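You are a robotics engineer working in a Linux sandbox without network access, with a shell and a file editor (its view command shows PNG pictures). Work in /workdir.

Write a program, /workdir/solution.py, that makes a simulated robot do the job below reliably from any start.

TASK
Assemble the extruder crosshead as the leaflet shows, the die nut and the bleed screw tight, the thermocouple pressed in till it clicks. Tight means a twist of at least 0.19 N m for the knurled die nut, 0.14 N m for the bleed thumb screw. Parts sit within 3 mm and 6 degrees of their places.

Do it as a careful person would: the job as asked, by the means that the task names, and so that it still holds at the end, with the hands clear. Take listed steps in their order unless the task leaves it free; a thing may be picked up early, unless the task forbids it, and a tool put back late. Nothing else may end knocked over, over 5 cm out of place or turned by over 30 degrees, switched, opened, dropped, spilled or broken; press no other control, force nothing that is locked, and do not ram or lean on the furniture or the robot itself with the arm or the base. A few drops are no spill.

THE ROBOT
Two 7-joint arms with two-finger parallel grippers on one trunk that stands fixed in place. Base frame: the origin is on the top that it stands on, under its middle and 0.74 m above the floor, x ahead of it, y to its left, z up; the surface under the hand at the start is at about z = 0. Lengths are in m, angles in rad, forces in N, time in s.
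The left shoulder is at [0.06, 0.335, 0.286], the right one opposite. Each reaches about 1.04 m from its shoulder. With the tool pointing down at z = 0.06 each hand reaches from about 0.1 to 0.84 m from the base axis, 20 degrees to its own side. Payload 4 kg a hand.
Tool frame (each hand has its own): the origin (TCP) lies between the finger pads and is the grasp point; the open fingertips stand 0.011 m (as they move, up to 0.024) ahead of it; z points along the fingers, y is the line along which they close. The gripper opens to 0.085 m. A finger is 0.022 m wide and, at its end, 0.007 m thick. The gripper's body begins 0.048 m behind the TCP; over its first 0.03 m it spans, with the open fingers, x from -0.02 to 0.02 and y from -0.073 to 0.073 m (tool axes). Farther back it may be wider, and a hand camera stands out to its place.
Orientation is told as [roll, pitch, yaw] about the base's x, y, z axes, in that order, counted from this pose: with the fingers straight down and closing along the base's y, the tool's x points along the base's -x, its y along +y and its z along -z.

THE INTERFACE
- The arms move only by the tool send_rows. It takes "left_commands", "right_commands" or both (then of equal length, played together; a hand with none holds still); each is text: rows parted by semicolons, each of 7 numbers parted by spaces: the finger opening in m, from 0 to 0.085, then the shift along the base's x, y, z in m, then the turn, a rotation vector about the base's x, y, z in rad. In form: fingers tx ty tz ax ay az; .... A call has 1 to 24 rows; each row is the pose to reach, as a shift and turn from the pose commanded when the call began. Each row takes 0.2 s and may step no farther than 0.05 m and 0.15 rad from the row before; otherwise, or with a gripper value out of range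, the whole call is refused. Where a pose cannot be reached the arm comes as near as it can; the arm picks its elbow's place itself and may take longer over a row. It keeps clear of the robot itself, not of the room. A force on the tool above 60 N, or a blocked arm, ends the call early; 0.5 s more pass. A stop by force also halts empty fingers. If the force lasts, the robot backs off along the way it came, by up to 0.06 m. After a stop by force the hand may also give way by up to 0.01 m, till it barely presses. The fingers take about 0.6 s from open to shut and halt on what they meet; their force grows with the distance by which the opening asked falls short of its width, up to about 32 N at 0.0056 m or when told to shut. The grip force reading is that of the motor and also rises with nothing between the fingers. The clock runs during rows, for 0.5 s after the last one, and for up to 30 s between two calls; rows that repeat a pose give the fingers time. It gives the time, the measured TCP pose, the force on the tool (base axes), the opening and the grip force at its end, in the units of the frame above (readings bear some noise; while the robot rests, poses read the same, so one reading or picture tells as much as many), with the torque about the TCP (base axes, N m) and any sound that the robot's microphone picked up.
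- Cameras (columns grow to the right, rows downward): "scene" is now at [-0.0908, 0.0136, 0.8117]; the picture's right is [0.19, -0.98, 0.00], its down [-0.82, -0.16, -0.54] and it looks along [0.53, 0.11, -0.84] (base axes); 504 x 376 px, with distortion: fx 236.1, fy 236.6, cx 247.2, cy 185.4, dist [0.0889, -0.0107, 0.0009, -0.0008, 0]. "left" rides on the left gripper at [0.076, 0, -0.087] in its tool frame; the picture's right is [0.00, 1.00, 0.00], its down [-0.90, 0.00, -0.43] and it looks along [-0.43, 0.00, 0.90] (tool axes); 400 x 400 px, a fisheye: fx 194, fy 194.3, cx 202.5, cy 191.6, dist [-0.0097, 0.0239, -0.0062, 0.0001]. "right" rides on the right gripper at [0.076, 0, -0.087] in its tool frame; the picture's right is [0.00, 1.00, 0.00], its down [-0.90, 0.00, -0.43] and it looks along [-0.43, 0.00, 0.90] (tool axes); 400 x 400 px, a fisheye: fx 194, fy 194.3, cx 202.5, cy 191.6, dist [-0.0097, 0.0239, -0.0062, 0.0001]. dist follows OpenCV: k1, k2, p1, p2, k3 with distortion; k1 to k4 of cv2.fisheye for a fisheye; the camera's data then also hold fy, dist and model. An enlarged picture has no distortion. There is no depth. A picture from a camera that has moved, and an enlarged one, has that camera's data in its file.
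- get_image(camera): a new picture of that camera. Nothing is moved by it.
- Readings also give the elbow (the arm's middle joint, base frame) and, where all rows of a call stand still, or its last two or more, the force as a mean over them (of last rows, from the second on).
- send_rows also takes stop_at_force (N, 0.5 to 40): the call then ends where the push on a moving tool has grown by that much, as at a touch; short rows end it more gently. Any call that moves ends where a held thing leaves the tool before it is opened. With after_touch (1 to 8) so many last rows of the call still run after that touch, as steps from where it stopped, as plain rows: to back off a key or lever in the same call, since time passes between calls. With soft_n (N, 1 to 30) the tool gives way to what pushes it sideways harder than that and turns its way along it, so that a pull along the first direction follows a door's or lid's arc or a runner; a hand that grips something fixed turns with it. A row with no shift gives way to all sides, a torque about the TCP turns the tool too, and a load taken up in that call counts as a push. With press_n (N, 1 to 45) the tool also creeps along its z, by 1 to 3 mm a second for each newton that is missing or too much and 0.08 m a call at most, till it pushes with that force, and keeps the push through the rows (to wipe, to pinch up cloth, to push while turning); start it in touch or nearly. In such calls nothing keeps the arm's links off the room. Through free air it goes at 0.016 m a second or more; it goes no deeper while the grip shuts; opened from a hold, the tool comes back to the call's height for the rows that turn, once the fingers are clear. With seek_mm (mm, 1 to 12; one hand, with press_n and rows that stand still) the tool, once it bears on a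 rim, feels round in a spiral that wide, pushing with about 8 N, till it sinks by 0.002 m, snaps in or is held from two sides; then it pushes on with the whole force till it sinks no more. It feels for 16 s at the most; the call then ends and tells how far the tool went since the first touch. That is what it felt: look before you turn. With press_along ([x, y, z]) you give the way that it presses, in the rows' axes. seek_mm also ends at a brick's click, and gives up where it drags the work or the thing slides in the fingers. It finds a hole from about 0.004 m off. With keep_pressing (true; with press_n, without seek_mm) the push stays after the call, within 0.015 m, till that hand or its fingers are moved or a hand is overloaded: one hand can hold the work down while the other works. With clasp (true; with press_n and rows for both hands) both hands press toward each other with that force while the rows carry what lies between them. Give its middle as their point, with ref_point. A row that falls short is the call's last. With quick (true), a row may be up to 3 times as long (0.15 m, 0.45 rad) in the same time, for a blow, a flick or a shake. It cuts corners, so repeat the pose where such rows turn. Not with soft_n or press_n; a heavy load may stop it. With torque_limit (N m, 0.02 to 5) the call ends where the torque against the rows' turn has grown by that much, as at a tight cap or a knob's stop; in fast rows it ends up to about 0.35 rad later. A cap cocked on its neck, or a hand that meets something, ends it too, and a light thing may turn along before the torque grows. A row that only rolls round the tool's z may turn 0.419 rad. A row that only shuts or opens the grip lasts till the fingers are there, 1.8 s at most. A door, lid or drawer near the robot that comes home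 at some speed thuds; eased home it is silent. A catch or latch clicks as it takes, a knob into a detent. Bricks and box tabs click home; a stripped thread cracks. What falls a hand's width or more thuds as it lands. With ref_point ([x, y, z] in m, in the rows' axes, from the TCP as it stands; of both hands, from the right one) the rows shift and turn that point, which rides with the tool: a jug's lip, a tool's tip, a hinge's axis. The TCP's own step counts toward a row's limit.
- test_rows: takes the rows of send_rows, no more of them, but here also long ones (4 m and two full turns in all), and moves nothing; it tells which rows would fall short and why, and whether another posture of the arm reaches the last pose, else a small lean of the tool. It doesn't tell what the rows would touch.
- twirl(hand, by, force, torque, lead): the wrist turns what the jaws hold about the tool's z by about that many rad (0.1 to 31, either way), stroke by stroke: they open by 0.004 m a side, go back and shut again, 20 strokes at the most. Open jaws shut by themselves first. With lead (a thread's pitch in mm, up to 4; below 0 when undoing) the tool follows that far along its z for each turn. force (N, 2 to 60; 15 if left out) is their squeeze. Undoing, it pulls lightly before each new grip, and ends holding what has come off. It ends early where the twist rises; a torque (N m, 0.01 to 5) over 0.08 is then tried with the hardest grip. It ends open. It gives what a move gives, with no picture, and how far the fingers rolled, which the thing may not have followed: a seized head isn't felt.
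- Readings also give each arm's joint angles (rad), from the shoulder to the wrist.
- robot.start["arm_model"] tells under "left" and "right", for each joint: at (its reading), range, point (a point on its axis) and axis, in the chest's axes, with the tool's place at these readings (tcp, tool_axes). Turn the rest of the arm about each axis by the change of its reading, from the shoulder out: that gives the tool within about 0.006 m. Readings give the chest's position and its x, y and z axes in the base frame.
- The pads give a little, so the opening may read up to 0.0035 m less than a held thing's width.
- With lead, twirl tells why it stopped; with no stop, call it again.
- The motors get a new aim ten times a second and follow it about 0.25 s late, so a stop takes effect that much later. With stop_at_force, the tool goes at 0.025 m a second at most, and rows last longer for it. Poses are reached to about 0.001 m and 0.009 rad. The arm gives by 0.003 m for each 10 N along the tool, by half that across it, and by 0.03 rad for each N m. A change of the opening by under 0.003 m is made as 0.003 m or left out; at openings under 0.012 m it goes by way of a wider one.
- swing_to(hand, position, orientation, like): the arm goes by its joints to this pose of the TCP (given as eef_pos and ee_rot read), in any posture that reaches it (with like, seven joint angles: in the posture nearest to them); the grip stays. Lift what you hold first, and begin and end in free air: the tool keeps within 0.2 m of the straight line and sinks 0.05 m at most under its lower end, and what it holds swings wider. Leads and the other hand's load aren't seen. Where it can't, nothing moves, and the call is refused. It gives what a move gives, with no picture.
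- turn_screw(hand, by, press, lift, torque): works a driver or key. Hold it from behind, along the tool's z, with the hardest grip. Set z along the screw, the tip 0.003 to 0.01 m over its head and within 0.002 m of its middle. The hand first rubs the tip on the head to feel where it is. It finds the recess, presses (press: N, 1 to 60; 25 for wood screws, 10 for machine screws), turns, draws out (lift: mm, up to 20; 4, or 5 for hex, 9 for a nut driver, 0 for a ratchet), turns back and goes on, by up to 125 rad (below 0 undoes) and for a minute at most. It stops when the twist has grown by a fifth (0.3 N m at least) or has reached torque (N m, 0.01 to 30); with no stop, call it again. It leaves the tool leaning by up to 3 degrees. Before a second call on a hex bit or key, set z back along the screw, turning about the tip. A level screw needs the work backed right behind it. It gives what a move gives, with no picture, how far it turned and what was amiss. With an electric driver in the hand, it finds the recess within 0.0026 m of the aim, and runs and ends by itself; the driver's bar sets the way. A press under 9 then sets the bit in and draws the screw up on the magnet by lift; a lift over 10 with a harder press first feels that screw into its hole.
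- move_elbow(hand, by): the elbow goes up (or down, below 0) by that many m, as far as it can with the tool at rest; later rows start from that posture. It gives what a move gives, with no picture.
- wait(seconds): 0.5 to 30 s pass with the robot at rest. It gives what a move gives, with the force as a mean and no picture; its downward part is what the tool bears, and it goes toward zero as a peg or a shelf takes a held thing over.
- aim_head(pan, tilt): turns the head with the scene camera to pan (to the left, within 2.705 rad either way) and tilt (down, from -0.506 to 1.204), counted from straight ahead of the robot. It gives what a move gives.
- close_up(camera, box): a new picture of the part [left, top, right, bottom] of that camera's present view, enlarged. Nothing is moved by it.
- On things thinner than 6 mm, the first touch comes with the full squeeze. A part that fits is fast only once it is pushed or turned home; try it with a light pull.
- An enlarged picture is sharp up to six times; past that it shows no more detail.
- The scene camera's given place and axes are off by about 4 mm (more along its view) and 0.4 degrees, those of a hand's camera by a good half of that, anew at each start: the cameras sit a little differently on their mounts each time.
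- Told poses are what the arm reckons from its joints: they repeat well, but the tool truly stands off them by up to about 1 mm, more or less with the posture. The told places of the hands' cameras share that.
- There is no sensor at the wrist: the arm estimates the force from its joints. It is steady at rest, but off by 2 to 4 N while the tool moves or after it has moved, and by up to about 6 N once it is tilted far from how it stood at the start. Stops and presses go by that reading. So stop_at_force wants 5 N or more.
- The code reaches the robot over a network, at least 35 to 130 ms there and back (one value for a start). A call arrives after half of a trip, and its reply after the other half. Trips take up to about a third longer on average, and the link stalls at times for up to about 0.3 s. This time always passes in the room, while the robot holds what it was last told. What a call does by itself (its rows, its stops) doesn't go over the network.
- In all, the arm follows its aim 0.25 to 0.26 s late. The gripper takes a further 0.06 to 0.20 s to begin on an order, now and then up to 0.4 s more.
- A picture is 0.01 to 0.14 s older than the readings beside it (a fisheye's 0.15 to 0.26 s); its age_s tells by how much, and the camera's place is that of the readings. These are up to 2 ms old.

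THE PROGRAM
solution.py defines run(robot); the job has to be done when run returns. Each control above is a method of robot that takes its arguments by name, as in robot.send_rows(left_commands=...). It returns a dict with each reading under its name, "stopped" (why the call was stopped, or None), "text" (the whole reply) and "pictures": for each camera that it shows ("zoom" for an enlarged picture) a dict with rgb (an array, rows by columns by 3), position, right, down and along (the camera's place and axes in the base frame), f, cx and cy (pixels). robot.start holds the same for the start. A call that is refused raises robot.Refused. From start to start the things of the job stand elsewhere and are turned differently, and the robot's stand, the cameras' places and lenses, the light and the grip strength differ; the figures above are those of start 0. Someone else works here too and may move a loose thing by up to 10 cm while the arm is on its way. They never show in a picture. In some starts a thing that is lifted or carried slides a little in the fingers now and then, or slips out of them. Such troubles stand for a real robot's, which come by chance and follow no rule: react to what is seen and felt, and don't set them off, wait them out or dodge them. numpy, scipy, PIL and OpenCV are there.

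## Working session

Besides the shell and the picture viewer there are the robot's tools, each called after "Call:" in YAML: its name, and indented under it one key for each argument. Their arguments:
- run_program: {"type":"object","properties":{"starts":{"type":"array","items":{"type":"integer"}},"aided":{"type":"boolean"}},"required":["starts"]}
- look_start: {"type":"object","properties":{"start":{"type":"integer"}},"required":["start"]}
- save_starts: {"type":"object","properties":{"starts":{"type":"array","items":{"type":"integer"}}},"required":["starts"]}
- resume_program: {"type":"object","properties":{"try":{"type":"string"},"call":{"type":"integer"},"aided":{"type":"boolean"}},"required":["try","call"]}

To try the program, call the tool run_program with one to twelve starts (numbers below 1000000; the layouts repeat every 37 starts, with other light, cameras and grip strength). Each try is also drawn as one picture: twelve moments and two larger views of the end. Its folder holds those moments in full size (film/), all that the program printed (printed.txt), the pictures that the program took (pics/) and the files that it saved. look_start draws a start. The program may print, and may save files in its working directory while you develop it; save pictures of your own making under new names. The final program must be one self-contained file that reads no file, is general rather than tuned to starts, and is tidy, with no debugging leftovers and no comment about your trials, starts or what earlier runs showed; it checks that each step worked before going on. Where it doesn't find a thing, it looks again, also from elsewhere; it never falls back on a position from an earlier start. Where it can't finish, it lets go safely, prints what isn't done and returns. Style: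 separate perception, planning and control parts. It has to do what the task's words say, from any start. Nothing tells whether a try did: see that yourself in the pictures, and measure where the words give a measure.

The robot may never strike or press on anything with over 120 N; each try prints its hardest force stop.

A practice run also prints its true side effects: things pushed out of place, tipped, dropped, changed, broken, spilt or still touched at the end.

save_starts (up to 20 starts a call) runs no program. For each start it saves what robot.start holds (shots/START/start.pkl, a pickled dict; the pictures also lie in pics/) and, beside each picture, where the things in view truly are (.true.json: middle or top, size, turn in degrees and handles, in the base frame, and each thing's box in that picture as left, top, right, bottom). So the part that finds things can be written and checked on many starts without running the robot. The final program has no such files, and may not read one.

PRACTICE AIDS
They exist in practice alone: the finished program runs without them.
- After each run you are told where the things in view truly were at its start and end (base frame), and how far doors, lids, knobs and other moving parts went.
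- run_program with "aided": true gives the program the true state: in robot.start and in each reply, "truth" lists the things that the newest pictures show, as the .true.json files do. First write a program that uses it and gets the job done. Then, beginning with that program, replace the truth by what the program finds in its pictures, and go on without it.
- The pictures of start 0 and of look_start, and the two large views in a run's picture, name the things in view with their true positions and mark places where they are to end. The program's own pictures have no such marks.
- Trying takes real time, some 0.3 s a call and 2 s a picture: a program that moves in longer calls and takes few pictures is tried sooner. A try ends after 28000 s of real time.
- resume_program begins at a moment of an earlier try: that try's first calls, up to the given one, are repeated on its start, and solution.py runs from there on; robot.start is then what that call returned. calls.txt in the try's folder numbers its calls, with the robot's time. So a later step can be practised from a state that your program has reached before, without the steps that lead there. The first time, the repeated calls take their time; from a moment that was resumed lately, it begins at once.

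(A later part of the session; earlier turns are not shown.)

```bash
cd /workdir && cat src/p5_plan.py src/p6_planner.py
```

```text
# ======================================================================================
# Planning: free space and routes
# ======================================================================================

LOOKOUT = 25 * MM       # clearances are told apart up to this
TRAVEL_ROOM = 14 * MM   # wanted all along a swing
TALLEST = 70 * MM       # swings stay above any loose part, be it known or not
JOINT_LEVERS = np.array([0.7, 0.7, 0.6, 0.6, 0.35, 0.35, 0.12])


def effort(start, end):
    """The cost of moving between postures."""
    change = np.abs(end - start)
    return 0.25 * change.max(-1) + 0.1 * change.sum(-1)


class Space:
    """Where one arm may go while the other stands still."""

    def __init__(self, arm, things, bulky, other_arm, berth=8 * MM):
        self.arm = arm
        margins = [0] * len(things) + [berth] * len(bulky) + [15 * MM] * len(other_arm) + [4 * MM]
        self.others = Obstacles([*things, *bulky, *other_arm, TRUNK], margins)
        self.with_column = Obstacles([*things, *bulky, *other_arm, TRUNK, arm.column], margins + [8 * MM])

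    def room(self, points, radii=0.0, own_column=True):
        """How far each point, or a ball round it, stays from everything."""
        gaps = (self.with_column if own_column else self.others).distance(points, LOOKOUT + np.max(radii))
        return np.minimum(np.minimum(gaps, points[..., 2]) - radii, LOOKOUT)

    def arm_room(self, joints):
        """How far the links stay from everything in each posture, the arm's own hand included."""
        places, rotation, _ = self.arm.forward(joints)
        balls, radii = self.arm.balls(places), self.arm.RADII
        hand = placed(frame(places[:, 7], rotation), np.array([(0, 0, -0.01), (0.04, 0, -0.1), (0.04, 0, -0.16)]))
        to_itself = np.linalg.norm(hand[:, :, None] - balls[:, None, :6], axis=3).min((1, 2)) - 0.125
        return np.minimum.reduce([self.room(balls[:, :6], radii[:6], own_column=False).min(1),
                                  self.room(balls[:, 6:], radii[6:]).min(1), to_itself])

    def whole_room(self, joints, points):
        """The same with the hand and what it holds, given as points in the tool frame."""
        places, rotation, _ = self.arm.forward(joints)
        points = placed(frame(places[:, 7], rotation), points)
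        return np.minimum(self.arm_room(joints), np.minimum(self.room(points), points[..., 2] - TALLEST).min(1))

    def passes(self, start, end, points):
        """Whether the straight way between two postures is clear; its ends may be in tighter places."""
        shares = np.linspace(0, 1, int(np.abs(end - start) @ JOINT_LEVERS / 0.03) + 3)
        rooms = self.whole_room(start + shares[:, None] * (end - start), points)
        travelled = shares * (np.abs(end - start) @ JOINT_LEVERS)
        eased = np.minimum(rooms[0] + 0.05 * travelled, rooms[-1] + 0.05 * travelled[::-1]) - 2 * MM
        return bool((rooms >= np.minimum(eased, TRAVEL_ROOM)).all())

    def route(self, start, end, points):
        """Postures to swing through, one after the other, or None if no clear way is found."""
        if self.passes(start, end, points):
            return [end]
        random = np.random.default_rng(0)
        ends = np.array([start, end])
        raised = [self.arm.follow(ends, shifted(np.array([*map(self.arm.tool_pose, ends)]), lift * EZ))[0]
                  for lift in (0.07, 0.15, 0.25)]
        middles = (start + end) / 2 + random.normal(0, 0.4, (60, 7)) - random.uniform(0, 0.9, (60, 1)) * np.eye(7)[1]
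        middles[:, 3] -= random.uniform(0, 0.8, 60)
        stops = np.vstack([*raised, np.mean(raised, axis=1), middles])
        stops = stops[self.arm.comfortable(stops) & (self.whole_room(stops, points) > TRAVEL_ROOM + 2 * MM)]
        leaving, arriving = [], []
        for stop in stops[np.argsort(effort(start, stops) + effort(stops, end))]:
            leaves, arrives = self.passes(start, stop, points), self.passes(stop, end, points)
            if leaves and arrives:
                return [stop, end]
            for first, second in ([(stop, other) for other in arriving[:3] if leaves]
                                  + [(other, stop) for other in leaving[:3] if arrives]):
                if self.passes(first, second, points):
                    return [first, second, end]
            leaving, arriving = leaving + [stop] * leaves, arriving + [stop] * arrives
        return None

    def rolls(self, joints, tools, stroke, room):
        """Whether the arm stays clear as the tool rolls either way from each posture."""
        ends = [self.arm.follow(joints, tools @ frame(axes=turn(EZ, angle)), 7) for angle in (-stroke, stroke)]
        return np.all([reached & (self.arm_room(rolled) > room) for rolled, reached in ends], axis=0)

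    def reaching(self, poses):
        """The postures that reach a stack of poses with the links clear: pose numbers, joints, costs."""
        numbers, joints, swivels = self.arm.postures(poses)
        if not len(numbers):
            return numbers, joints, swivels
        rooms = self.arm_room(joints)
        slack = np.minimum(joints - self.arm.low, self.arm.high - joints).min(1)
        costs = (0.5 * swivels ** 2 + 30 * (LOOKOUT - rooms).clip(0) + 2 * (0.4 - slack).clip(0)
                 + 2 * (0.5 - np.abs(joints[:, 5])).clip(0) + (0.8 - joints[:, 3]).clip(0) + (np.abs(joints[:, 2]) > 2))
        keep = rooms > 6 * MM
        return numbers[keep], joints[keep], costs[keep]


# ======================================================================================
# Planning: grips, and the legs by which a part gets to its seat
# ======================================================================================

STEEPEST = np.radians(68)   # the most that the tool leans from the upright near the bench
STROKE = 1.4                # how far the wrist rolls either way while it screws a part in
TAKING_GAP, LEAVING_GAP = 6 * MM, 4 * MM    # between each open pad and the part


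@dataclass(eq=False)
class Grip:
    pose: np.ndarray    # of the tool, in the part's frame
    width: float
    cost: float = 0.0

    def tool_at(self, part, near):
        """The tool's pose with this grip on a part, spun about the part's axis to be near another pose."""
        spin = part.pose[:3, :3].T @ near[:3, :3] @ self.pose[:3, :3].T
        angle = np.arctan2(spin[1, 0] - spin[0, 1], spin[0, 0] + spin[1, 1])
        angle = angle if part.kind.round else np.pi * np.round(angle / np.pi)
        return part.pose @ frame(axes=turn(EZ, angle)) @ self.pose

    def opening(self, gap):
        return min(round((self.width + 2 * gap) / MM), round(WIDEST / MM))

    def corners(self, gap):
        """The corners of the shut fingertips and of the open hand, in the part's frame."""
        return placed(self.pose, hand_corners(self.opening(0), self.opening(gap)))


@lru_cache(maxsize=None)
def grips(kind):
    """The ways in which the pads can hold a part across its axis, grouped by the fingers' pitch."""
    found = defaultdict(list)
    heights, skin = np.arange(0, kind.height, 0.5 * MM) + 0.25 * MM, kind.shape.skin(4 * MM)
    for spin, stretches in ((0, kind.widths), (np.pi / 2, kind.depths))[:2 - kind.round]:
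        widths = sum(width * MM * ((heights > low * MM) & (heights < high * MM)) for width, low, high in stretches)
        for pitch in range(-165, 181, 15):
            axes = turn(EZ, spin) @ turn(EY, np.radians(pitch)) @ FINGERS_DOWN
            _, across, along = (skin @ axes).T
            depths, step = ((8,), MM) if pitch % 180 == 0 else ((-6, -4, -2, 1, 4, 8), 3 * MM)
            # The fingertips reach `depth` mm past the point of the part's axis at `level`.
            for depth, level in product(depths, np.arange(-6 * MM, kind.height + 8 * MM, step)):
                ahead, aside = (heights - level) * axes[2, 2] - depth * MM, np.abs((heights - level) * axes[2, 0])
                inset = np.minimum.reduce([-ahead, ahead + PAD_LENGTH, PAD_WIDTH / 2 - aside])
                width = widths[inset > -1.5 * MM].max(initial=0)
                contact = 0.5 * MM * np.sum((inset > 0) & (widths == width))
                inside = level * axes[2, 2] + depth * MM - along
                among_links = (inside > PAD_LENGTH) & (np.abs(across) > min(width / 2 + MM, 10 * MM))
                if width and contact >= 5 * MM and not among_links.any() and inside.max() < 55 * MM:
                    cost = (100 * max(0, 16 * MM - contact) + 0.5 * (width < widths.max() - 3 * MM)
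                            + 0.02 * (8 - depth) + 8 * max(0, inside.max() - 22 * MM))
                    pose = frame(level * EZ + (depth * MM - tip_reach(width)) * axes[:, 2], axes)
                    found[pitch, spin].append(Grip(pose, width, cost))
    return tuple(map(tuple, found.values()))


def upright(part):
    """A round part stood straight on the middle of its underside."""
    return part.moved(frame(part.pose[:3, 3]))


def turning_grip(kind):
    """The grip from above on a part's head."""
    width, low, _ = np.array(kind.widths[-1]) * MM
    return Grip(frame((max(low + MM, kind.height - 18 * MM) + tip_reach(width)) * EZ, FINGERS_DOWN), width)


def pushing_grip(kind):
    """Shut fingers, just over a part's top."""
    return Grip(frame((kind.height + 4 * MM + tip_reach(0)) * EZ, FINGERS_DOWN), 0)


@dataclass(eq=False)
class Stop:
    """How one hand gets at a part: down from a hover to the tool's pose, and back the same way."""
    tool: np.ndarray
    hover: np.ndarray
    joints: np.ndarray  # at the hover
    cost: float

    @property
    def way(self):
        return unit((self.hover - self.tool)[:3, 3])


@dataclass(eq=False)
class Station:
    """A pose of a part at which a hand may take or leave it; a round part may be spun about its axis."""
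    part: Part
    spaces: dict
    gap: float              # between each open pad and the part
    rise: float = 0.1       # from the part's pose to the hover
    enclosed: bool = False  # the part can only come and go along its axis
    stroke: float = 0.0     # how far the tool has to be free to roll either way
    leeway: float = 0.0     # given up of the clearance that the fingers should have

    def __post_init__(self):
        spins = np.radians(range(0, 360, 15 if self.part.kind.round else 180))
        self.frames, self.itself, self.known = self.part.pose @ frame(axes=turn(EZ, spins)), Obstacles([self.part]), {}

    def leaning(self, grip):
        """For each spin, the cost of how the tool would lean with this grip."""
        roll, down = grip.pose[:3, 1:3].T @ self.frames[:, 2, :3].T
        lean = np.arccos(np.clip(-down, -1, 1))
        return np.where((lean < STEEPEST) & (np.abs(roll) < 0.55), 0.9 * lean ** 1.5 + 2 * np.abs(roll), np.inf)

    def costs(self, group):
        """For each of some like grips and each spin, the cost of leaning and of tight corners."""
        if group not in self.known:
            costs = np.tile(self.leaning(group[0]), (len(group), 1))
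            usable = np.isfinite(costs[0])
            corners = placed(self.frames[usable], np.array([grip.corners(self.gap) for grip in group])[:, None])
            rooms = np.minimum(self.spaces["left"].others.distance(corners, 4 * MM), corners[..., 2]).min(2)
            costs[:, usable] += np.where(rooms + self.leeway > 1.4 * MM, 150 * (4 * MM - rooms), np.inf)
            self.known[group] = costs
        return self.known[group]

    def stops(self, hand, grip):
        """The ways in which a hand can use a grip here."""
        if (hand, grip) not in self.known:
            tools = self.frames @ grip.pose
            ways = [np.tile(self.part.axis if self.enclosed else EZ, (len(tools), 1))]
            if not self.enclosed and (tools[:, 2, 2] > -0.99).any():
                ways.append(unit(0.15 * EZ - tools[:, :3, 2]))
            found = (self.stops_along(self.spaces[hand], grip, tools, way) for way in ways)
            self.known[hand, grip] = next((stops for stops in found if stops), [])
        return self.known[hand, grip]

    def handiest(self, hand, grip, joints, weight=1.0):
        """The stops, first those that are cheap and near a posture."""
        return sorted(self.stops(hand, grip), key=lambda stop: stop.cost + weight * effort(joints, stop.joints))

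    def crowding(self, space, grip, tool, way):
        """The cost of how near the hand and its load come to things between a tool pose and its hover."""
        points, load = hand_points(grip.opening(self.gap)), local(grip.pose, self.part.shape.skin(6 * MM))
        path = shifted(tool, np.array([0, 0.12, 0.3, 0.5, 0.75, 1])[:, None] * self.rise * way)
        swept = placed(path[:2], points)
        if min(space.room(swept).min(), self.itself.distance(swept, 2 * MM).min()) + self.leeway < MM:
            return np.inf
        rolled = tool @ frame(axes=turn(EZ, self.stroke * np.array([-1, -0.5, 0.5, 1])))
        hand_rooms = space.room(placed(np.vstack([rolled, path[2:]]) if self.stroke else path[2:], points)).min(1)
        load_rooms = space.room(placed(path[-1 if self.enclosed else 1:], load)).min(1)
        if hand_rooms.min() + self.leeway < 2 * MM or min(hand_rooms[-1], load_rooms[-1]) + self.leeway < 8 * MM:
            return np.inf
        resting = placed(tool, load)
        if load_rooms.min() < min(space.room(resting[resting[:, 2] > 4 * MM]).min(), 2 * MM) - MM:
            return np.inf
        return 80 * max(0, 10 * MM - min(space.room(swept[0, swept[0, :, 2] > 12 * MM]).min(), hand_rooms.min()))

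    def stops_along(self, space, grip, tools, ways):
        costs = self.costs((grip,))[0]
        tools, ways, costs = (values[np.isfinite(costs)] for values in (tools, ways, costs))
        spins, joints, strains = space.reaching(tools)
        for spin in np.unique(spins):
            costs[spin] += self.crowding(space, grip, tools[spin], ways[spin])
        costs = costs[spins] + strains + self.stroke * (np.abs(joints[:, 6]) - 1).clip(0)
        order = np.argsort(costs)[:min(80, np.isfinite(costs).sum())]
        if not len(order):
            return []
        spins, joints, costs, hovers = spins[order], joints[order], costs[order], shifted(tools, self.rise * ways)
        above, reached = space.arm.follow(joints, hovers[spins], 4)
        reached &= (space.arm_room(above) > 10 * MM) & (np.abs(above - joints).max(1) < 0.9)
        if self.stroke:
            reached &= space.rolls(joints, tools[spins], self.stroke, 20 * MM)
        return [Stop(tools[spin], hovers[spin], posture, cost)
                for spin, posture, cost in zip(spins[reached], above[reached], costs[reached])]


@dataclass(eq=False)
class Leg:
    """One hand takes a part at one station and leaves it at the next."""
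    hand: str
    grip: Grip
    pick: Stop
    target: Station
    cost: float


def best_leg(source, target, joints, patience=6):
    """The cheapest leg between two stations for arms that stand in the given postures, or None."""
    def bound(group):
        return source.leaning(group[0]).min() + target.leaning(group[0]).min() + min(grip.cost for grip in group)

    best = None
    for group in sorted(grips(source.part.kind), key=bound):
        if bound(group) + 1.2 >= (best.cost if best else np.inf):
            break
        bounds = source.costs(group).min(1) + target.costs(group).min(1) + [grip.cost for grip in group]
        for number, hand in product(np.argsort(bounds)[:min(patience, np.isfinite(bounds).sum())], joints):
            grip = group[number]
            picks = not (best and best.grip in group and best.grip is not grip) and source.stops(hand, grip)
            places = picks and target.stops(hand, grip)
            if places:
                here, there = (np.array([stop.joints for stop in stops]) for stops in (picks, places))
                onward = (effort(here[:, None], there) + [stop.cost for stop in places]).min(1)
                costs = grip.cost + effort(joints[hand], here) + [stop.cost for stop in picks] + onward
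                if not best or costs.min() < best.cost:
                    best = Leg(hand, grip, picks[costs.argmin()], target, costs.min())
    return best


def first_leg(source, seat, rests, joints):
    """The first of the fewest legs from a part's place to its seat, by way of rests on the bench."""
    @lru_cache(maxsize=None)
    def plan(start, legs):
        if legs == 1:
            leg = best_leg(start, seat, joints)
            return leg and (leg.cost, leg)
        plans = []
        for rest in rests():
            onward = rest is not start and plan(rest, legs - 1)
            leg = onward and best_leg(start, rest, joints, patience=2)
            if leg:
                plans.append((leg.cost + onward[0], leg))
            if len(plans) == 3:
                break
        return min(plans, key=lambda found: found[0], default=None)

    return next((found[1] for found in (plan(source, legs) for legs in (1, 2, 3)) if found), None)


@dataclass(eq=False)
class Outlook:
    """A place for a hand's camera."""
    camera: np.ndarray
    joints: np.ndarray
    cost: float


class Planner:
    """Plans for either hand in the scene as it is known, with the other hand parked."""

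    def __init__(self, arms, scene):
        self.arms, self.scene = arms, scene
        self.stands = [TRUNK, *(arm.column for arm in arms.values())]

    def space(self, hand, other_joints, without=None):
        other_arm = self.arms[other(hand)].bodies(other_joints, WIDEST)
        return Space(self.arms[hand], self.scene.things(without), self.scene.bulky(), other_arm)

    def parked(self, hand, joints):
        """A high posture, out of the other arm's way and out of the head's view."""
        outward = np.sign(self.arms[hand].shoulder[1] * self.arms[hand].axes[0, 2])
        choice = np.array([(outward * bearing, lean, 0, 1 - lean, 0, 1.5, np.clip(joints[hand][6], -2.8, 2.8))
                           for bearing in (0.7, 0.35, 0, -0.3) for lean in (-0.3, 0.1)])
        rooms = Space(self.arms[hand], [], self.scene.bulky(), [], 0.04).whole_room(choice, hand_points(85))
        return choice[rooms.round(3).argmax()]

    def spaces(self, joints, without=None):
        return {hand: self.space(hand, self.parked(other(hand), joints), without) for hand in HANDS}

    def at_part(self, part, joints):
        """The station at which a loose part is taken."""
        in_hole = part.axis[2] > 0.9 and self.scene.sunk(part) > 2 * MM
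        return Station(part, self.spaces(joints, part), TAKING_GAP, enclosed=in_hole)

    def at_seat(self, seat, spaces):
        part = seat.part(self.scene.crosshead)
        return Station(part, spaces, LEAVING_GAP, max(seat.clear * MM + 0.03, 0.1 - part.pose[2, 3]), enclosed=True)

    def at_rests(self, kind, spaces, without=None):
        """Stations at which a part may be set down on the bench."""
        poses = [frame(spot, turn(EZ, yaw)) @ rest for spot in self.free_spots(without) for rest in kind.steady_rests()
                 for yaw in np.radians(range(0, 360, 360 if kind.round and abs(rest[2, 2]) > 0.99 else 45))]
        return [Station(Part(kind.shape, pose, kind), spaces, TAKING_GAP) for pose in poses]

    def free_spots(self, without):
        """A few places on the bench, seen to be empty, that suit both hands."""
        spots = self.scene.places()[self.scene.seen]
        room = Obstacles([*self.scene.screens(without), *self.stands]).distance(spots + 0.02 * EZ, 0.12)
        stretch = np.array([np.linalg.norm((spots - arm.shoulder)[:, :2], axis=1) for arm in self.arms.values()])
        merit = 2 * room - (np.abs(stretch - 0.47) - 0.08).clip(0).sum(0)
        merit[(room < 0.05) | (self.scene.inset(spots) < 0.08)] = -np.inf
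        chosen = []
        while len(chosen) < 3 and np.isfinite(merit.max()):
            chosen.append(spots[merit.argmax()])
            merit[np.linalg.norm(spots - chosen[-1], axis=1) < 0.12] = -np.inf
        return chosen

    def leg(self, part, seat, joints):
        """The next leg that brings a part toward its seat, or None."""
        source = self.at_part(part, joints)
        rests = lru_cache(lambda: self.at_rests(part.kind, source.spaces, part))
        return first_leg(source, self.at_seat(seat, source.spaces), rests, joints)

    def clearing(self, part, joints):
        """A neighbour of a part that cannot be gripped, and a leg that takes it to a free place; or None."""
        for near in sorted(self.scene.loose, key=lambda near: level_distance(near.middle, part.middle)):
            if near is not part and level_distance(near.middle, part.middle) < 0.1:
                source = self.at_part(near, joints)
                legs = (best_leg(source, rest, joints) for rest in self.at_rests(near.kind, source.spaces))
                leg = next(filter(None, legs), None)
                if leg:
                    return near, leg
        return None

    def from_above(self, part, grip, stroke, joints):
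        """The best hand and stop for a grip on a part at its seat, with room to roll the tool by a stroke."""
        station = Station(part, self.spaces(joints, part), TAKING_GAP, 0.09, True, stroke)
        ways = [(hand, stop) for hand in HANDS for stop in station.stops(hand, grip)]
        if not ways:
            raise Trouble(f"neither hand can get over the {part.kind.name}")
        return min(ways, key=lambda way: way[1].cost + effort(joints[way[0]], way[1].joints))

    def outlooks(self, hand, target, distance, joints):
        """Places from which a hand's camera has a clear sight of a point, the handiest first."""
        arm, space = self.arms[hand], self.spaces(joints)[hand]
        cameras = []
        for bearing, dip in product(np.radians(range(0, 360, 20)), np.radians((85, 65, 50, 35))):
            along = np.array([np.cos(dip) * np.cos(bearing), np.cos(dip) * np.sin(bearing), -np.sin(dip)])
            right = np.array([-np.sin(bearing), np.cos(bearing), 0])
            cameras.append(frame(target - distance * along, np.c_[right, np.cross(along, right), along]))
        tools = np.array(cameras) @ inverse(HAND_CAMERA)
        numbers, postures, costs = space.reaching(tools)
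        costs = costs + effort(joints[hand], postures) + 2 * (0.9 + np.array(cameras)[numbers, 2, 2]).clip(0)
        points = placed(tools, hand_points(85))
        free = (space.room(points).min(1) > 20 * MM) & (points[..., 2].min(1) > 0.11)
        screens = [*self.scene.bulky(), *self.stands]
        around = target + 0.025 * np.array([EX, -EX, EY, -EY, EZ])
        for k in np.argsort(costs):
            if free[numbers[k]]:
                free[numbers[k]], camera = False, cameras[numbers[k]]
                if not any(body.hides(around, camera[:3, 3]).any() for body in screens):
                    yield Outlook(camera, arm.follow(postures[k], tools[numbers[k]])[0][0], costs[k])
```

```bash
cd /workdir && cat src/p7_control.py src/p9_job.py
```

```text
# ======================================================================================
# Control: the robot's moves and readings
# ======================================================================================

def rotation_between(start, end):
    return Rotation.from_matrix(end[:3, :3] @ start[:3, :3].T).as_rotvec()


class Rig:
    """The robot's controls, with its latest readings."""

    def __init__(self, robot):
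        self.robot, self.readings = robot, dict(robot.start)
        self.lenses = dict(robot.start["pictures"])
        self.arms = {hand: Arm(robot.start["arm_model"][hand], np.array(robot.start["chest position"]))
                     for hand in HANDS}
        self.asked = {hand: WIDEST for hand in HANDS}
        self.mounts = {camera: np.eye(4) for camera in self.lenses}
        self.clicks = 0     # how many have been heard

    def call(self, name, **arguments):
        reply = getattr(self.robot, name)(**arguments)
        self.readings.update(reply)
        self.clicks += any(line.startswith("heard") and ("snap" in line or "click" in line)
                           for line in reply["text"].splitlines())
        return reply

    @property
    def joints(self):
        return {hand: np.array(self.readings[f"{hand}_joint angles"]) for hand in HANDS}

    def tool(self, hand):
        axes = Rotation.from_euler("xyz", self.readings[f"{hand}_ee_rot"]).as_matrix() @ FINGERS_DOWN
        return frame(self.readings[f"{hand}_eef_pos"], axes)

    def width(self, hand):
        return self.readings[f"{hand}_width"]

    def force(self, hand):
        return np.array(self.readings[f"{hand}_wrist_force"])

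    def bodies(self):
        """The robot as it stands."""
        return [TRUNK, *(body for hand in HANDS for body in self.arms[hand].bodies(self.joints[hand], self.width(hand)))]

    def send(self, hand, steps, **options):
        """Sends rows, given as shifts and turns, with the opening last asked."""
        rows = "; ".join(" ".join(f"{value:.5f}" for value in (self.asked[hand], *step)) for step in steps)
        return self.call("send_rows", **{f"{hand}_commands": rows}, **options)

    def move(self, hand, *poses, stride=0.025, rest=0, **options):
        """Takes the tool straight through the poses, then rests for so many rows."""
        start, steps = self.tool(hand), [np.zeros(6)]
        for pose in poses:
            change = np.r_[pose[:3, 3] - start[:3, 3], rotation_between(start, pose)] - steps[-1]
            count = int(max(np.linalg.norm(change[:3]) / stride, np.linalg.norm(change[3:]) / 0.1)) + 1
            steps += [steps[-1] + change * (k + 1) / count for k in range(count)]
        steps = steps[1:] + steps[-1:] * rest
        for first in range(0, len(steps), 24):
            reply = self.send(hand, np.array(steps[first:first + 24]) - (steps[first - 1] if first else 0), **options)
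            if reply["stopped"]:
                break
        return reply

    def glide(self, hand, *poses, **options):
        """A move through free air."""
        stopped = self.move(hand, *poses, **options)["stopped"]
        if stopped:
            raise Trouble(f"the {hand} hand was stopped: {stopped}")

    def stay(self, hand, rows, **options):
        return self.send(hand, np.zeros((rows, 6)), **options)

    def fingers(self, hand, opening):
        self.asked[hand] = opening
        self.stay(hand, 2)

    def twirl(self, hand, **arguments):
        reply = self.call("twirl", hand=hand, **arguments)
        self.asked[hand] = min(self.width(hand), WIDEST)
        return reply

    def swing(self, hand, joints):
        """Takes the arm straight through its joints to a posture; whether the robot agreed to."""
        pose = self.arms[hand].tool_pose(joints)
        angles = Rotation.from_matrix(pose[:3, :3] @ FINGERS_DOWN).as_euler("xyz")
        try:
            reply = self.call("swing_to", hand=hand, position=pose[:3, 3].tolist(), orientation=angles.tolist(),
                              like=joints.tolist())
        except self.robot.Refused:
            return False
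        if reply["stopped"]:
            raise Trouble(f"the {hand} arm was stopped on its way: {reply['stopped']}")
        return True

    def camera(self, name):
        """A view with that camera's lens and its present place, but no fresh picture."""
        view = View(self.lenses[name], self.mounts[name], self.bodies())
        if name in HANDS:
            view.pose = self.tool(name) @ HAND_CAMERA @ self.mounts[name]
        return view

    def aim_head(self, target):
        """Turns the head toward a point, and gives its whole view."""
        x, y, z = target - self.camera("scene").eye
        self.call("aim_head", pan=float(np.arctan2(y, x)), tilt=float(min(np.arctan2(-z, np.hypot(x, y)), 1.2)))
        self.call("wait", seconds=0.5)
        self.lenses["scene"] = self.call("get_image", camera="scene")["pictures"]["scene"]
        return self.camera("scene")

    def close_up(self, name, target, span):
        """An enlarged picture that is about `span` wide at the target."""
        camera = self.camera(name)
        half = np.clip(span / camera.pixel_size(target) / 2, camera.size[0] / 12, camera.size[0] / 3)
        half = half * camera.size / camera.size[0]
        middle = np.clip(camera.project(target), half, camera.size - half)
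        box = np.r_[middle - half, middle + half].round().astype(int).tolist()
        return View(self.call("close_up", camera=name, box=box)["pictures"]["zoom"], self.mounts[name], camera.robot)


class Pilot:
    """Takes the arms from place to place along planned routes."""

    def __init__(self, rig, planner):
        self.rig, self.planner = rig, planner

    def travel(self, hand, goal, load=()):
        """Brings an arm into a posture; `load` are points of what it holds, in the tool frame."""
        rig, arm = self.rig, self.rig.arms[hand]
        points = np.vstack([hand_points(round(rig.width(hand) / MM)), *load])
        lowest = placed(rig.tool(hand), points)[:, 2].min()
        if lowest < TALLEST:
            rig.glide(hand, shifted(rig.tool(hand), (TALLEST + 0.03 - lowest) * EZ))
        for _ in range(4):
            start = rig.joints[hand]
            if np.abs(goal - start).max() < 0.2 and np.abs(arm.tool_pose(goal) - arm.tool_pose(start)).max() < 0.02:
                return
            route = self.planner.space(hand, rig.joints[other(hand)]).route(start, goal, points)
            if not route:
                raise Trouble(f"the {hand} arm has no clear way")
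            for posture in (piece for a, b in zip([start, *route], route) for piece in arm.strides(a, b)):
                if not rig.swing(hand, posture):
                    rig.glide(hand, *map(arm.tool_pose, np.linspace(rig.joints[hand], posture, 9)[1:]))
                if np.abs(posture - rig.joints[hand]).max() > 0.3:
                    break
        raise Trouble(f"the {hand} arm does not take the posture planned for it")

    def park(self, *hands):
        for hand in hands:
            self.travel(hand, self.planner.parked(hand, self.rig.joints))

    def go_to(self, hand, posture, tool, opening, load=()):
        """Brings a hand to rest at a tool pose and opening, with the other arm out of the way."""
        self.park(other(hand))
        self.travel(hand, posture, load)
        self.rig.asked[hand] = opening
        self.rig.glide(hand, tool, rest=3)

    @contextmanager
    def down_at(self, hand, stop):
        """However the work at a stop ends, the hand goes back up as high as its hover."""
        try:
            yield
        finally:
            self.rise(hand, stop)

    def rise(self, hand, stop):
        for _ in range(3):
            tool = self.rig.tool(hand)
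            height = (stop.hover - tool)[:3, 3] @ stop.way
            steps = (shifted(tool, share * height * stop.way) for share in (0.05, 0.15, 1))
            if not self.rig.move(hand, *steps, rest=2)["stopped"]:
                return
        raise Trouble(f"the {hand} hand does not come up freely")


# ======================================================================================
# Control: handling the parts
# ======================================================================================

@dataclass(eq=False)
class Hold:
    """A part in a hand."""
    hand: str
    kind: Kind
    grip: Grip

    def part(self, tool):
        return Part(self.kind.shape, tool @ inverse(self.grip.pose), self.kind, quality=1.0)


class Handler:
    """Takes parts up, sets them down, and fits and fastens them, by sight and by touch."""

    def __init__(self, rig, pilot, planner, scene):
        self.rig, self.pilot, self.planner, self.scene, self.hold = rig, pilot, planner, scene, None

    def take(self, part, leg):
        rig, scene, hand, grip, name = self.rig, self.scene, leg.hand, leg.grip, part.kind.name
        opening = grip.opening(TAKING_GAP) * MM
        self.pilot.go_to(hand, leg.pick.joints, leg.pick.hover, opening)
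        part = scene.sighted(rig.close_up(hand, part.middle, 0.3), part)
        picks = replace(self.planner.at_part(part, rig.joints), leeway=MM).handiest(hand, grip, rig.joints[hand], 4)
        if not picks:
            raise Trouble(f"the {name} lies otherwise than it seemed from afar")
        pick = picks[0]
        self.pilot.go_to(hand, pick.joints, pick.hover, opening)
        with self.pilot.down_at(hand, pick):
            rig.glide(hand, shifted(pick.tool, 0.045 * pick.way), rest=2)
            found, support = scene.measure(rig.close_up(hand, part.middle, 0.03 + 2 * part.shape.radius), part)
            if support < 0.3 or np.linalg.norm(found.middle - part.middle) > 5 * MM:
                scene.exchange(part, replace(part, grain=np.inf))
                raise Trouble(f"the {name} is not where it was a moment ago")
            tool = grip.tool_at(found, pick.tool)
            rig.move(hand, shifted(tool, 0.035 * pick.way), tool, stop_at_force=10)
            if np.linalg.norm((tool - rig.tool(hand))[:3, 3]) > 2.5 * MM:
                raise Trouble(f"the fingers met something on their way to the {name}")
            rig.fingers(hand, 0)
            width = rig.width(hand)
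            if abs(width - grip.width) > 2.5 * MM:
                rig.fingers(hand, opening)
                raise Trouble(f"the fingers shut to {width / MM:.1f} mm on the {name}")
            scene.loose.remove(part)
            self.hold = Hold(hand, part.kind, grip)

    def holding(self):
        """Whether the part that was taken is still between the fingers."""
        if self.hold and self.rig.width(self.hold.hand) < 2 * MM:
            self.hold = None
        return bool(self.hold)

    def regard(self):
        """Measures how the held part sits in the fingers; gives the view and the part."""
        rig, hold = self.rig, self.hold
        if not self.holding():
            raise Trouble("the part has slipped out of the fingers")
        tool = rig.tool(hold.hand)
        part = hold.part(tool)
        view = rig.close_up(hold.hand, (part.middle + part.pose[:3, 3]) / 2, 0.1 + 1.5 * part.shape.radius)
        part, support = measure_held(view, part, tool, self.scene.fixed())
        if support < 0.25:
            raise Trouble(f"the {hold.kind.name} does not sit in the fingers as it was taken")
        hold.grip = Grip(inverse(part.pose) @ tool, hold.grip.width)
        return view, part

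    def carry_to(self, station):
        """Brings the held part to the hover of a station, and gives the stop there."""
        hand, kind, grip = self.hold.hand, self.hold.kind, self.hold.grip
        stops = replace(station, leeway=3 * MM).handiest(hand, grip, self.rig.joints[hand])
        if not stops:
            raise Trouble(f"the {kind.name} cannot be put down as it sits in the fingers")
        self.pilot.go_to(hand, stops[0].joints, stops[0].hover, 0, local(grip.pose, kind.shape.skin(6 * MM)))
        return stops[0]

    def release(self):
        self.rig.fingers(self.hold.hand, self.hold.grip.opening(LEAVING_GAP) * MM)
        self.hold = None

    def set_down(self, station):
        """Leaves the held part at a rest on the bench."""
        rig, hold = self.rig, self.hold
        stop = self.carry_to(station)
        with suppress(Trouble):
            self.regard()
        if self.holding():
            with self.pilot.down_at(hold.hand, stop):
                tool = hold.grip.tool_at(station.part, stop.tool)
                rig.glide(hold.hand, shifted(tool, 0.04 * stop.way))
                rig.move(hold.hand, shifted(tool, 5 * MM * stop.way), shifted(tool, -5 * MM * EZ), stop_at_force=6)
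                self.scene.loose.append(hold.part(tool))
                self.release()

    def put_aside(self):
        """Sets down whatever is still held, on any free place."""
        if self.holding():
            rests = self.planner.at_rests(self.hold.kind, self.planner.spaces(self.rig.joints))
            for rest in sorted(rests, key=lambda rest: rest.leaning(self.hold.grip).min()):
                with suppress(Trouble):
                    self.set_down(rest)
                if not self.holding():
                    return
            self.let_go()

    def let_go(self):
        """Lowers the held part onto whatever is under it."""
        hand, tool = self.hold.hand, self.rig.tool(self.hold.hand)
        self.rig.move(hand, shifted(tool, -tool[2, 3] * EZ), stop_at_force=6)
        self.release()
        self.rig.glide(hand, tool)

    def insert(self, seat, station):
        """Leaves the held part in its seat; whether it was felt to go all the way."""
        hand = self.hold.hand
        stop = self.carry_to(station)
        for _ in range(3):
            with self.pilot.down_at(hand, stop):
                height = self.lower(seat)
                if height < (seat.thread + seat.mouth) / 2 * MM:
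                    self.release()
                    return height < (seat.thread + 2) * MM
        raise Trouble(f"the {seat.kind.name} does not go in")

    def aim(self, seat):
        """The tool's pose that has the held part at home, as both look from here."""
        view, part = self.regard()
        crosshead = measure_crosshead(view, self.scene.crosshead, [part, *self.scene.fitted.values()])
        return self.hold.grip.tool_at(seat.part(crosshead), self.rig.tool(self.hold.hand))

    def lower(self, seat):
        """Lowers the held part till it bears, feeling for the hole if that is on a rim; gives its height."""
        rig, hand = self.rig, self.hold.hand
        rig.move(hand, shifted(self.aim(seat), (seat.clear + 7) * MM * EZ), rest=2, stop_at_force=8)
        home = self.aim(seat)
        rig.move(hand, *(shifted(home, up * MM * EZ) for up in (seat.clear + 5, -6)), stop_at_force=8)
        if (rig.tool(hand) - home)[2, 3] > (seat.thread + 2) * MM and self.holding():
            rig.stay(hand, 3, press_n=10, seek_mm=4, press_along=[0, 0, -1])
        if not self.holding():
            raise Trouble(f"the {seat.kind.name} has slipped out of the fingers")
        return (rig.tool(hand) - home)[2, 3]

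    def seated(self, hand, seat):
        """The part at a seat, and its height over home, as a hand's camera shows them."""
        view = self.rig.close_up(hand, seat.part(self.scene.crosshead).middle + 0.01 * EZ, 0.15)
        part, height = self.scene.seated(view, seat)
        if not part:
            raise Trouble(f"the {seat.kind.name} is not to be seen at its seat")
        return part, height

    def click_in(self, seat):
        """Pushes on a part with shut fingers; whether it clicked."""
        rig, grip, before = self.rig, pushing_grip(seat.kind), self.rig.clicks
        hand, stop = self.planner.from_above(self.scene.fitted[seat], grip, 0, rig.joints)
        self.pilot.go_to(hand, stop.joints, stop.hover, 0)
        tool = grip.tool_at(upright(self.seated(hand, seat)[0]), stop.tool)
        with self.pilot.down_at(hand, stop):
            rig.glide(hand, shifted(tool, 8 * MM * EZ))
            rig.move(hand, shifted(tool, -10 * MM * EZ), stop_at_force=8)
            for force in (seat.push, 1.4 * seat.push, 1.8 * seat.push):
                if rig.clicks == before:
                    rig.stay(hand, 8, press_n=force)
        return rig.clicks > before

    def screw_in(self, seat):
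        """Turns a part down its thread for as long as the arm's posture allows; whether it is tight."""
        rig, grip, tight = self.rig, turning_grip(seat.kind), False
        hand, stop = self.planner.from_above(self.scene.fitted[seat], grip, STROKE, rig.joints)
        space = self.planner.space(hand, rig.joints[other(hand)], self.scene.fitted[seat])
        self.pilot.go_to(hand, stop.joints, stop.hover, grip.opening(TAKING_GAP) * MM)
        with self.pilot.down_at(hand, stop):
            rig.glide(hand, shifted(stop.tool, 0.03 * EZ), rest=2)
            part, height = self.seated(hand, seat)
            for _ in range(8):
                tool = grip.tool_at(upright(part), stop.tool)
                rig.move(hand, tool, stop_at_force=10)
                if not space.rolls(rig.joints[hand], tool, STROKE, 8 * MM)[0]:
                    return False
                reply = rig.twirl(hand, by=4 * np.pi, force=15, torque=seat.twist, lead=seat.lead)
                rig.glide(hand, shifted(tool, 0.015 * EZ), rest=2)
                part, height = self.seated(hand, seat)
                if reply["stopped"] and height > 2.5 * MM and tight:
                    rig.move(hand, tool, stop_at_force=10)
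                    rig.twirl(hand, by=-2 * np.pi * (seat.thread + 1 - height / MM) / seat.lead, lead=-seat.lead)
                    rig.fingers(hand, grip.opening(TAKING_GAP) * MM)
                    raise Trouble(f"the {seat.kind.name} binds {height / MM:.1f} mm above its seat")
                if tight and reply["fingers rolled"] < 0.3:
                    return True
                tight = "twist" in (reply["stopped"] or "")
        return False


# ======================================================================================
# The job: the leaflet's steps
# ======================================================================================

ATTEMPTS = 12


class Job:
    """Does the steps in their order, each until it is seen, heard or felt to be done."""

    def __init__(self, rig):
        self.rig, self.scene = rig, find_bench(rig)
        self.planner = Planner(rig.arms, self.scene)
        self.pilot = Pilot(rig, self.planner)
        self.lookout = Lookout(rig, self.pilot, self.planner, self.scene)
        self.handler = Handler(rig, self.pilot, self.planner, self.scene)

    def complete(self, seat):
        for _ in range(ATTEMPTS):
            try:
                if seat not in self.scene.fitted:
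                    self.advance(seat)
                if seat in self.scene.fitted and self.fasten(seat):
                    return
            except Trouble as trouble:
                print(f"{seat.kind.name}: {trouble}")
                self.recover(seat)
        raise Trouble(f"the {seat.kind.name} could not be fitted")

    def advance(self, seat):
        """Takes a part one leg of the way to its seat."""
        part, leg = self.next_leg(seat)
        self.handler.take(part, leg)
        self.handler.regard()
        if leg.target.enclosed:
            self.confirm(seat, leg.hand, self.handler.insert(seat, leg.target))
        else:
            self.handler.set_down(leg.target)

    def next_leg(self, seat):
        """A part to take next and its leg: toward the seat, or else out of the way of the one that is due."""
        parts = self.lookout.find(seat.kind)
        if not parts:
            raise Trouble("it is nowhere to be seen")
        parts.sort(key=lambda part: level_distance(part.middle, self.scene.crosshead.middle))
        for part in parts:
            if leg := self.planner.leg(part, seat, self.rig.joints):
                return part, leg
        if parts[0].grain > 0.001:
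            self.lookout.look_at(parts[0].middle)
        elif clearing := self.planner.clearing(parts[0], self.rig.joints):
            return clearing
        raise Trouble("no way was found to grip it where it lies")

    def confirm(self, seat, hand, felt):
        """Counts a part as fitted if it is seen at its seat; else it is loose again, or lost."""
        target = seat.part(self.scene.crosshead).middle + 0.01 * EZ
        for view in chain([self.rig.close_up(hand, target, 0.15)], self.lookout.views_round(hand, target, 0.2, 0.15)):
            part, height = self.scene.seated(view, seat)
            if height < (seat.thread + 2) * MM:
                self.scene.fitted[seat] = part
                return
        if part:
            self.scene.loose.append(part)
        raise Trouble("it does not sit in its place")

    def fasten(self, seat):
        """Does what a fitted part still needs; whether it is fast."""
        if seat.twist:
            return self.handler.screw_in(seat)
        return not seat.push or self.rig.clicks or self.handler.click_in(seat)

    def recover(self, seat):
        self.handler.put_aside()
        if seat.kind in self.scene.missing():
            self.lookout.survey()

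    def leave(self):
        self.handler.put_aside()
        self.pilot.park(*HANDS)


def run(robot):
    job, steps = Job(Rig(robot)), list(SEATS)
    try:
        job.lookout.begin()
        job.lookout.survey()
        while steps:
            job.complete(steps[0])
            steps.pop(0)
    except Trouble as trouble:
        print(f"Stopped: {trouble}. Not done: {', '.join(seat.kind.name for seat in steps)}.")
    job.leave()
```

```bash
cd /workdir && cat src/p4_scene.py src/p8_lookout.py
```

```text
# ======================================================================================
# Perception: the scene as it is known
# ======================================================================================

def calibrate(crosshead, views):
    """The crosshead's pose and the mounts of the hands' cameras, from lists of views of it by hand."""
    settled = [settle(view, crosshead, [], 4, 2.5 * MM, 0.03).body.pose for taken in views.values() for view in taken]
    pose = frame(np.median(settled, axis=0)[:3, 3], Rotation.from_matrix(np.array(settled)[:, :3, :3]).mean().as_matrix())

    def unpack(x):
        mounts = {hand: nudged(np.eye(4), twist) for hand, twist in zip(views, x[3:].reshape(-1, 6))}
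        return crosshead.moved(nudged(pose, np.r_[x[:2], 0, 0, 0, x[2]])), mounts

    def arrange(x):
        body, mounts = unpack(x)
        return [(view, view.told @ mounts[hand], body) for hand in views for view in views[hand]]

    spread = [5 * MM, 5 * MM, 0.03] + ([2 * MM] * 3 + [0.004] * 3) * len(views)
    x, support = fit_edges(arrange, spread, reaches=(5, 4, 3, 2, 1, 0.5))
    return (*unpack(x), support)


def head_mount(view, bodies):
    """The mount of the head's camera, from one view of the crosshead and the rack."""
    shift = settle(view, bodies[0], [], 0, 2 * MM, 0.03).body.middle - bodies[0].middle
    x, _ = fit_edges(lambda x: [(view, nudged(view.told, x), body) for body in bodies], [4 * MM] * 3 + [0.007] * 3,
                     reaches=(4, 3, 2, 1), start=np.r_[-shift @ view.told[:3, :3], 0, 0, 0])
    return nudged(np.eye(4), x)


class Scene:
    """The bench with all that has been found on it, and the cells of it that were seen."""

    def __init__(self, crosshead):
        self.crosshead, self.leaflet, self.loose, self.fitted = crosshead, None, [], {}
        self.cells = ground(np.arange(-0.61, 0.62, 0.02), np.arange(-0.32, 0.47, 0.02), 0).reshape(-1, 3)
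        self.seen = np.zeros(len(self.cells), bool)

    @property
    def rack(self):
        return Body(RACK, self.crosshead.pose @ RACK_PLACE)

    @property
    def wall(self):
        return Body(WALL, self.crosshead.pose)

    def fixed(self):
        return [self.crosshead, self.rack, *self.fitted.values()]

    def things(self, without=None):
        return [body for body in (*self.fixed(), *self.loose) if body is not without]

    def bulky(self):
        return [self.wall, self.leaflet or Body(LEAFLET_ZONE, self.crosshead.pose)]

    def screens(self, without=None):
        return [*self.things(without), *self.bulky()]

    def places(self):
        return placed(self.crosshead.pose, self.cells)

    def remoteness(self):
        """How far each cell is from the crosshead, counted in half widths of the bench's working area."""
        return np.hypot(self.cells[:, 0] / 0.5, self.cells[:, 1] / 0.28)

    def inset(self, points):
        """How far inside the bench's edge each point lies."""
        return (MAT.half - np.abs(local(self.crosshead.pose @ MAT.pose, points)))[..., :2].min(-1)

    def sunk(self, part, bodies=None):
        """How deep a part reaches into some bodies, by default the fixed ones."""
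        return -Obstacles(bodies or self.fixed()).distance(part.skin(4 * MM), 0.01).min()

    def clashes(self, part):
        """Whether a part takes up the place of a known one."""
        return any(np.linalg.norm(known.middle - part.middle) < 0.01 or self.sunk(part, [known]) > 3 * MM
                   for known in self.loose if level_distance(known.middle, part.middle) < 0.09)

    def found(self, kind):
        return [part for part in self.loose if part.kind is kind]

    def missing(self):
        """The kinds of which fewer are known than the job has."""
        known = [thing.kind for thing in (*self.loose, *self.fitted)]
        return [kind for kind in KINDS if known.count(kind) < kind.count]

    def exchange(self, old, new):
        self.loose = [new if part is old else part for part in self.loose]
        return new

    def update(self, view):
        """Checks the known parts against an enlarged picture, and adds those that it newly shows."""
        renamed = []
        for part in [part for part in self.loose if view.shows(view.project(part.middle))]:
            match = refined(view, part, self.screens(part), 0, 8 * MM)
            if match.in_sight > 0.7 and match.quality < min(0.25, part.quality / 3):
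                self.loose.remove(part)
            elif match.in_sight > 0.8 and view.pixel_size(part.middle) < 0.7 * part.grain:
                self.loose.remove(part)
                renamed.append(match.body)
        self.add_parts(view)
        self.loose += [part for part in renamed if not self.clashes(part)]
        self.seen |= self.clear_in(view)

    def add_parts(self, view):
        """Looks for a part in each blob that nothing known explains."""
        sight = view.pose[:3, 2]
        rays = view.rays(max(1.0, 1.5 * MM / view.pixel_size(view.eye - sight * view.eye[2] / min(sight[2], -0.3))))
        points = view.eye - rays * view.eye[2] / np.minimum(rays[..., 2:], -0.05)
        patch = Patch(view, view.eye + 0.02 * rays, self.screens())
        strange = (patch.plain < 2) & patch.open & (self.inset(points) > 0.02)
        for _ in range(30):
            depth = cv2.distanceTransform(np.pad(np.uint8(strange), 1), cv2.DIST_L2, 3)[1:-1, 1:-1]
            seed = np.unravel_index(depth.argmax(), depth.shape)
            if depth[seed] < 2.5:
                return
            part = self.part_on(view, rays[seed])
            explained = part and widened(looks_of(part, view.eye, rays)[1] >= 0, 2)
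            if part:
                self.loose.append(part)
            if not (part and (explained & strange).any()):
                blobs = cv2.connectedComponents(np.uint8(strange))[1]
                explained = (blobs == blobs[seed]) & (np.linalg.norm(points - points[seed], axis=2) < 0.05)
            strange &= ~explained

    def part_on(self, view, ray):
        """The part that lies on a sight line, if there is one."""
        for match in identify(view, ray, self.screens())[:2]:
            if self.sunk(match.body) > 4 * MM:
                match = refined(view, self.raised(match.body, view.eye), self.screens())
            if match.quality > 0.35 and match.score > 100 and match.in_sight > 0.6 and not self.clashes(match.body):
                return replace(match.body, grain=view.pixel_size(match.body.middle), quality=match.quality)
        return None

    def raised(self, part, eye):
        """A part brought toward the eye until it lies on the fixed things and not in them."""
        for step in np.arange(0, 0.16, 3 * MM):
            moved = part.moved(shifted(part.pose, step * unit(eye - part.middle)))
            if self.sunk(moved) < MM:
                break
        return moved

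    def clear_in(self, view):
        """For each cell, whether a part on it would stand clear in a view."""
        spots = self.places()[:, None] + np.array([0.002, 0.03, 0.065])[:, None] * EZ
        clear = view.shows(view.project(spots), 12).all(1)
        for body, level in product((*view.robot, *self.bulky(), self.crosshead), range(3)):
            spot = spots[clear, level]
            clear[clear] = ~body.hides(view.eye + 1.15 * (spot - view.eye) if body.shape.printed else spot, view.eye)
        return clear

    def measure(self, view, part):
        """A loose part fitted to its edges in a close view, and the share of them that was found."""
        others = self.things(part)
        if part.skin(4 * MM)[:, 2].min() < 2 * MM and self.sunk(part, others) < -2 * MM:
            sway = 0.003 if abs(part.axis[2]) > 0.99 else 0.03
            return fit_body(view, part, others, (3 * MM, 3 * MM, 0.5 * MM, sway, sway, 0.1))
        return fit_body(view, part, [], (8 * MM,) * 3 + (0.25,) * 3, (3, 3, 2, 2, 1.5, 1, 1, 0.5, 0.3))

    def sighted(self, view, part):
        """A loose part as it is found again, and measured, in a hand's view of its surroundings."""
        self.update(view)
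        found = min(self.found(part.kind), key=lambda found: level_distance(found.middle, part.middle), default=None)
        if not found or level_distance(found.middle, part.middle) > 0.04:
            raise Trouble(f"the {part.kind.name} is no longer where it was")
        measured, support = self.measure(view, found)
        return self.exchange(found, measured if support > 0.3 else found)

    def seated(self, view, seat):
        """The part that a close view shows at a seat, if any, and its height over home."""
        others = [part for place, part in self.fitted.items() if place is not seat]
        crosshead = measure_crosshead(view, self.crosshead, [seat.part(self.crosshead), *others])
        home = seat.part(crosshead)
        part, support = measure_seated(view, home, [crosshead, *others], (seat.clear + 3) * MM)
        return (part, (part.pose - home.pose)[2, 3]) if support > 0.3 else (None, np.inf)


def measure_held(view, part, tool, screens):
    """A held part fitted to its edges; it may have slid or swivelled between the pads."""
    about = frame(tool[:3, 3] + (tip_reach(0.02) - 10 * MM) * tool[:3, 2], tool[:3, :3])
    x, z, swivel = (grid.ravel() for grid in np.meshgrid(
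        np.arange(-8, 8.1, 1) * MM, np.arange(-8, 14.1, 1) * MM, np.radians(np.arange(-18, 18.1, 3))))
    poses = about @ frame(np.c_[x, 0 * x, z], turn(EY, swivel)) @ inverse(about) @ part.pose
    slid = part.moved(poses[Outline(view, part, screens, 0).agreement(poses, 0.6 * MM).argmax()])
    spread = (1.5 * MM, 0.7 * MM, 1.5 * MM, 0.008, 0.04, 0.008)
    kept, moved = (fit_body(view, guess, screens, spread, about=about) for guess in (part, slid))
    return moved if moved[1] > kept[1] + 0.05 else kept


def measure_crosshead(view, crosshead, screens):
    """The crosshead as it appears from one posture of the arm, whose readings are a little off."""
    return fit_body(view, crosshead, screens, (MM, MM, 0.7 * MM, 0.002, 0.002, 0.003), (2, 1, 0.5))[0]


def measure_seated(view, part, screens, highest):
    """A part fitted to its edges anywhere between its seat and some height over it."""
    poses = shifted(part.pose, np.arange(0, highest, 0.7 * MM)[:, None] * EZ)
    risen = part.moved(poses[Outline(view, part, screens, 0).agreement(poses, 0.6 * MM).argmax()])
    spread = (0.4 * MM, 0.4 * MM, 2 * MM, 0.015, 0.015, 0.01)
    home, high = (fit_body(view, guess, screens, spread, (1.5, 1, 0.5, 0.3), guess.pose) for guess in (part, risen))
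    return high if high[1] > home[1] + 0.05 else home


# ======================================================================================
# The job: looking over the bench
# ======================================================================================

def find_bench(rig):
    """The scene with the crosshead roughly placed; the head looks round if it is not in view."""
    view = rig.camera("scene")
    for target in ((0.3, 0, 0), (0.3, 0.3, 0), (0.3, -0.3, 0), (0.7, 0, 0), None):
        crosshead = find_crosshead(view)
        if crosshead:
            return Scene(crosshead)
        if target:
            view = rig.aim_head(np.array(target))
    raise Trouble("the crosshead is not to be seen")


class Lookout:
    """Takes the pictures that keep the scene up to date."""

    def __init__(self, rig, pilot, planner, scene):
        self.rig, self.pilot, self.planner, self.scene = rig, pilot, planner, scene

    def begin(self):
        """Places the leaflet and the crosshead, and with the crosshead finds how the cameras sit."""
        rig, scene = self.rig, self.scene
        self.pilot.park(*HANDS)
        self.place_leaflet(rig.aim_head(scene.crosshead.middle))
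        views = {hand: taken for hand in HANDS
                 if (taken := list(self.views_round(hand, scene.crosshead.middle, 0.26, 0.28)))}
        if not views:
            raise Trouble("neither hand can get a view of the crosshead")
        scene.crosshead, mounts, support = calibrate(scene.crosshead, views)
        if support < 0.5:
            raise Trouble("the crosshead does not look as expected")
        self.pilot.park(*HANDS)
        view = rig.close_up("scene", (scene.crosshead.middle + scene.rack.middle) / 2, 0.7)
        rig.mounts.update(mounts, scene=head_mount(view, [scene.crosshead, scene.rack]))

    def place_leaflet(self, view):
        scene = self.scene
        near = scene.leaflet.pose if scene.leaflet else scene.crosshead.pose @ frame((0, 0.29, 0))
        match = find_leaflet(view, near, [scene.crosshead, scene.rack, scene.wall])
        if match.quality > 0.5:
            scene.leaflet = match.body

    def views_round(self, hand, target, distance, span):
        """Close-ups of a place from up to three sides."""
        views = []
        for _ in range(3):
            outlooks = (outlook for outlook in self.planner.outlooks(hand, target, distance, self.rig.joints)
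                        if all(angle_between(outlook.camera[:3, 0], view.pose[:3, 0]) > 1.5 for view in views))
            if not self.stand_at(hand, outlooks):
                return
            views.append(self.rig.close_up(hand, target, span))
            yield views[-1]

    def stand_at(self, hand, outlooks):
        """Takes a hand to the first of some outlooks that it can get to."""
        for outlook in islice(outlooks, 4):
            with suppress(Trouble):
                self.pilot.go_to(hand, outlook.joints, outlook.camera @ inverse(HAND_CAMERA), WIDEST)
                return True
        return False

    def survey(self):
        """Looks over the bench with the head, until nothing is missing."""
        rig, scene = self.rig, self.scene
        self.pilot.park(*HANDS)
        self.place_leaflet(rig.aim_head(scene.crosshead.middle))
        todo, scene.seen[:] = scene.clear_in(rig.camera("scene")), False
        places = scene.places()
        while todo.any() and (scene.missing() or scene.remoteness()[todo].min() < 1):
            first = places[todo][scene.remoteness()[todo].argmin()]
            target = places[todo & (np.linalg.norm(places - first, axis=1) < 0.2)].mean(0) + 0.03 * EZ
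            scene.update(rig.close_up("scene", target, 0.48))
            todo &= ~scene.seen & (np.linalg.norm(places - first, axis=1) > 0.05)

    def search(self, kinds, looks):
        """Looks with the hands where nothing has looked yet, while one of some kinds is missing."""
        scene, places = self.scene, self.scene.places()
        todo = Obstacles([scene.crosshead, scene.wall, *self.planner.stands]).distance(places + 5 * MM * EZ, 0.01) > 0
        for _ in range(looks):
            todo &= ~scene.seen
            if not todo.any() or not set(kinds) & set(scene.missing()):
                return
            around = np.linalg.norm(places[todo, None] - places[todo], axis=2) < 0.1
            target = places[todo][(around @ np.exp(-scene.remoteness()[todo] ** 4 / 2)).argmax()]
            self.look_at(target + 0.03 * EZ)
            todo &= np.linalg.norm(places - target, axis=1) > 0.05

    def look_at(self, target):
        """Looks at a place from above with whichever hand is handier."""
        joints = self.rig.joints
        choices = [(hand, list(islice(self.planner.outlooks(hand, target, 0.3, joints), 4))) for hand in HANDS]
        for hand, outlooks in sorted(choices, key=lambda choice: choice[1][0].cost if choice[1] else np.inf):
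            if self.stand_at(hand, outlooks):
                return self.scene.update(self.rig.close_up(hand, target, 0.36))

    def find(self, kind):
        """The loose parts of a kind; if none is known, it looks ever more thoroughly."""
        scene = self.scene
        if not scene.found(kind):
            self.survey()
            self.search([kind], 10)
        if not scene.found(kind):
            scene.seen[:] = False
            self.search([kind], 20)
        return scene.found(kind)
```

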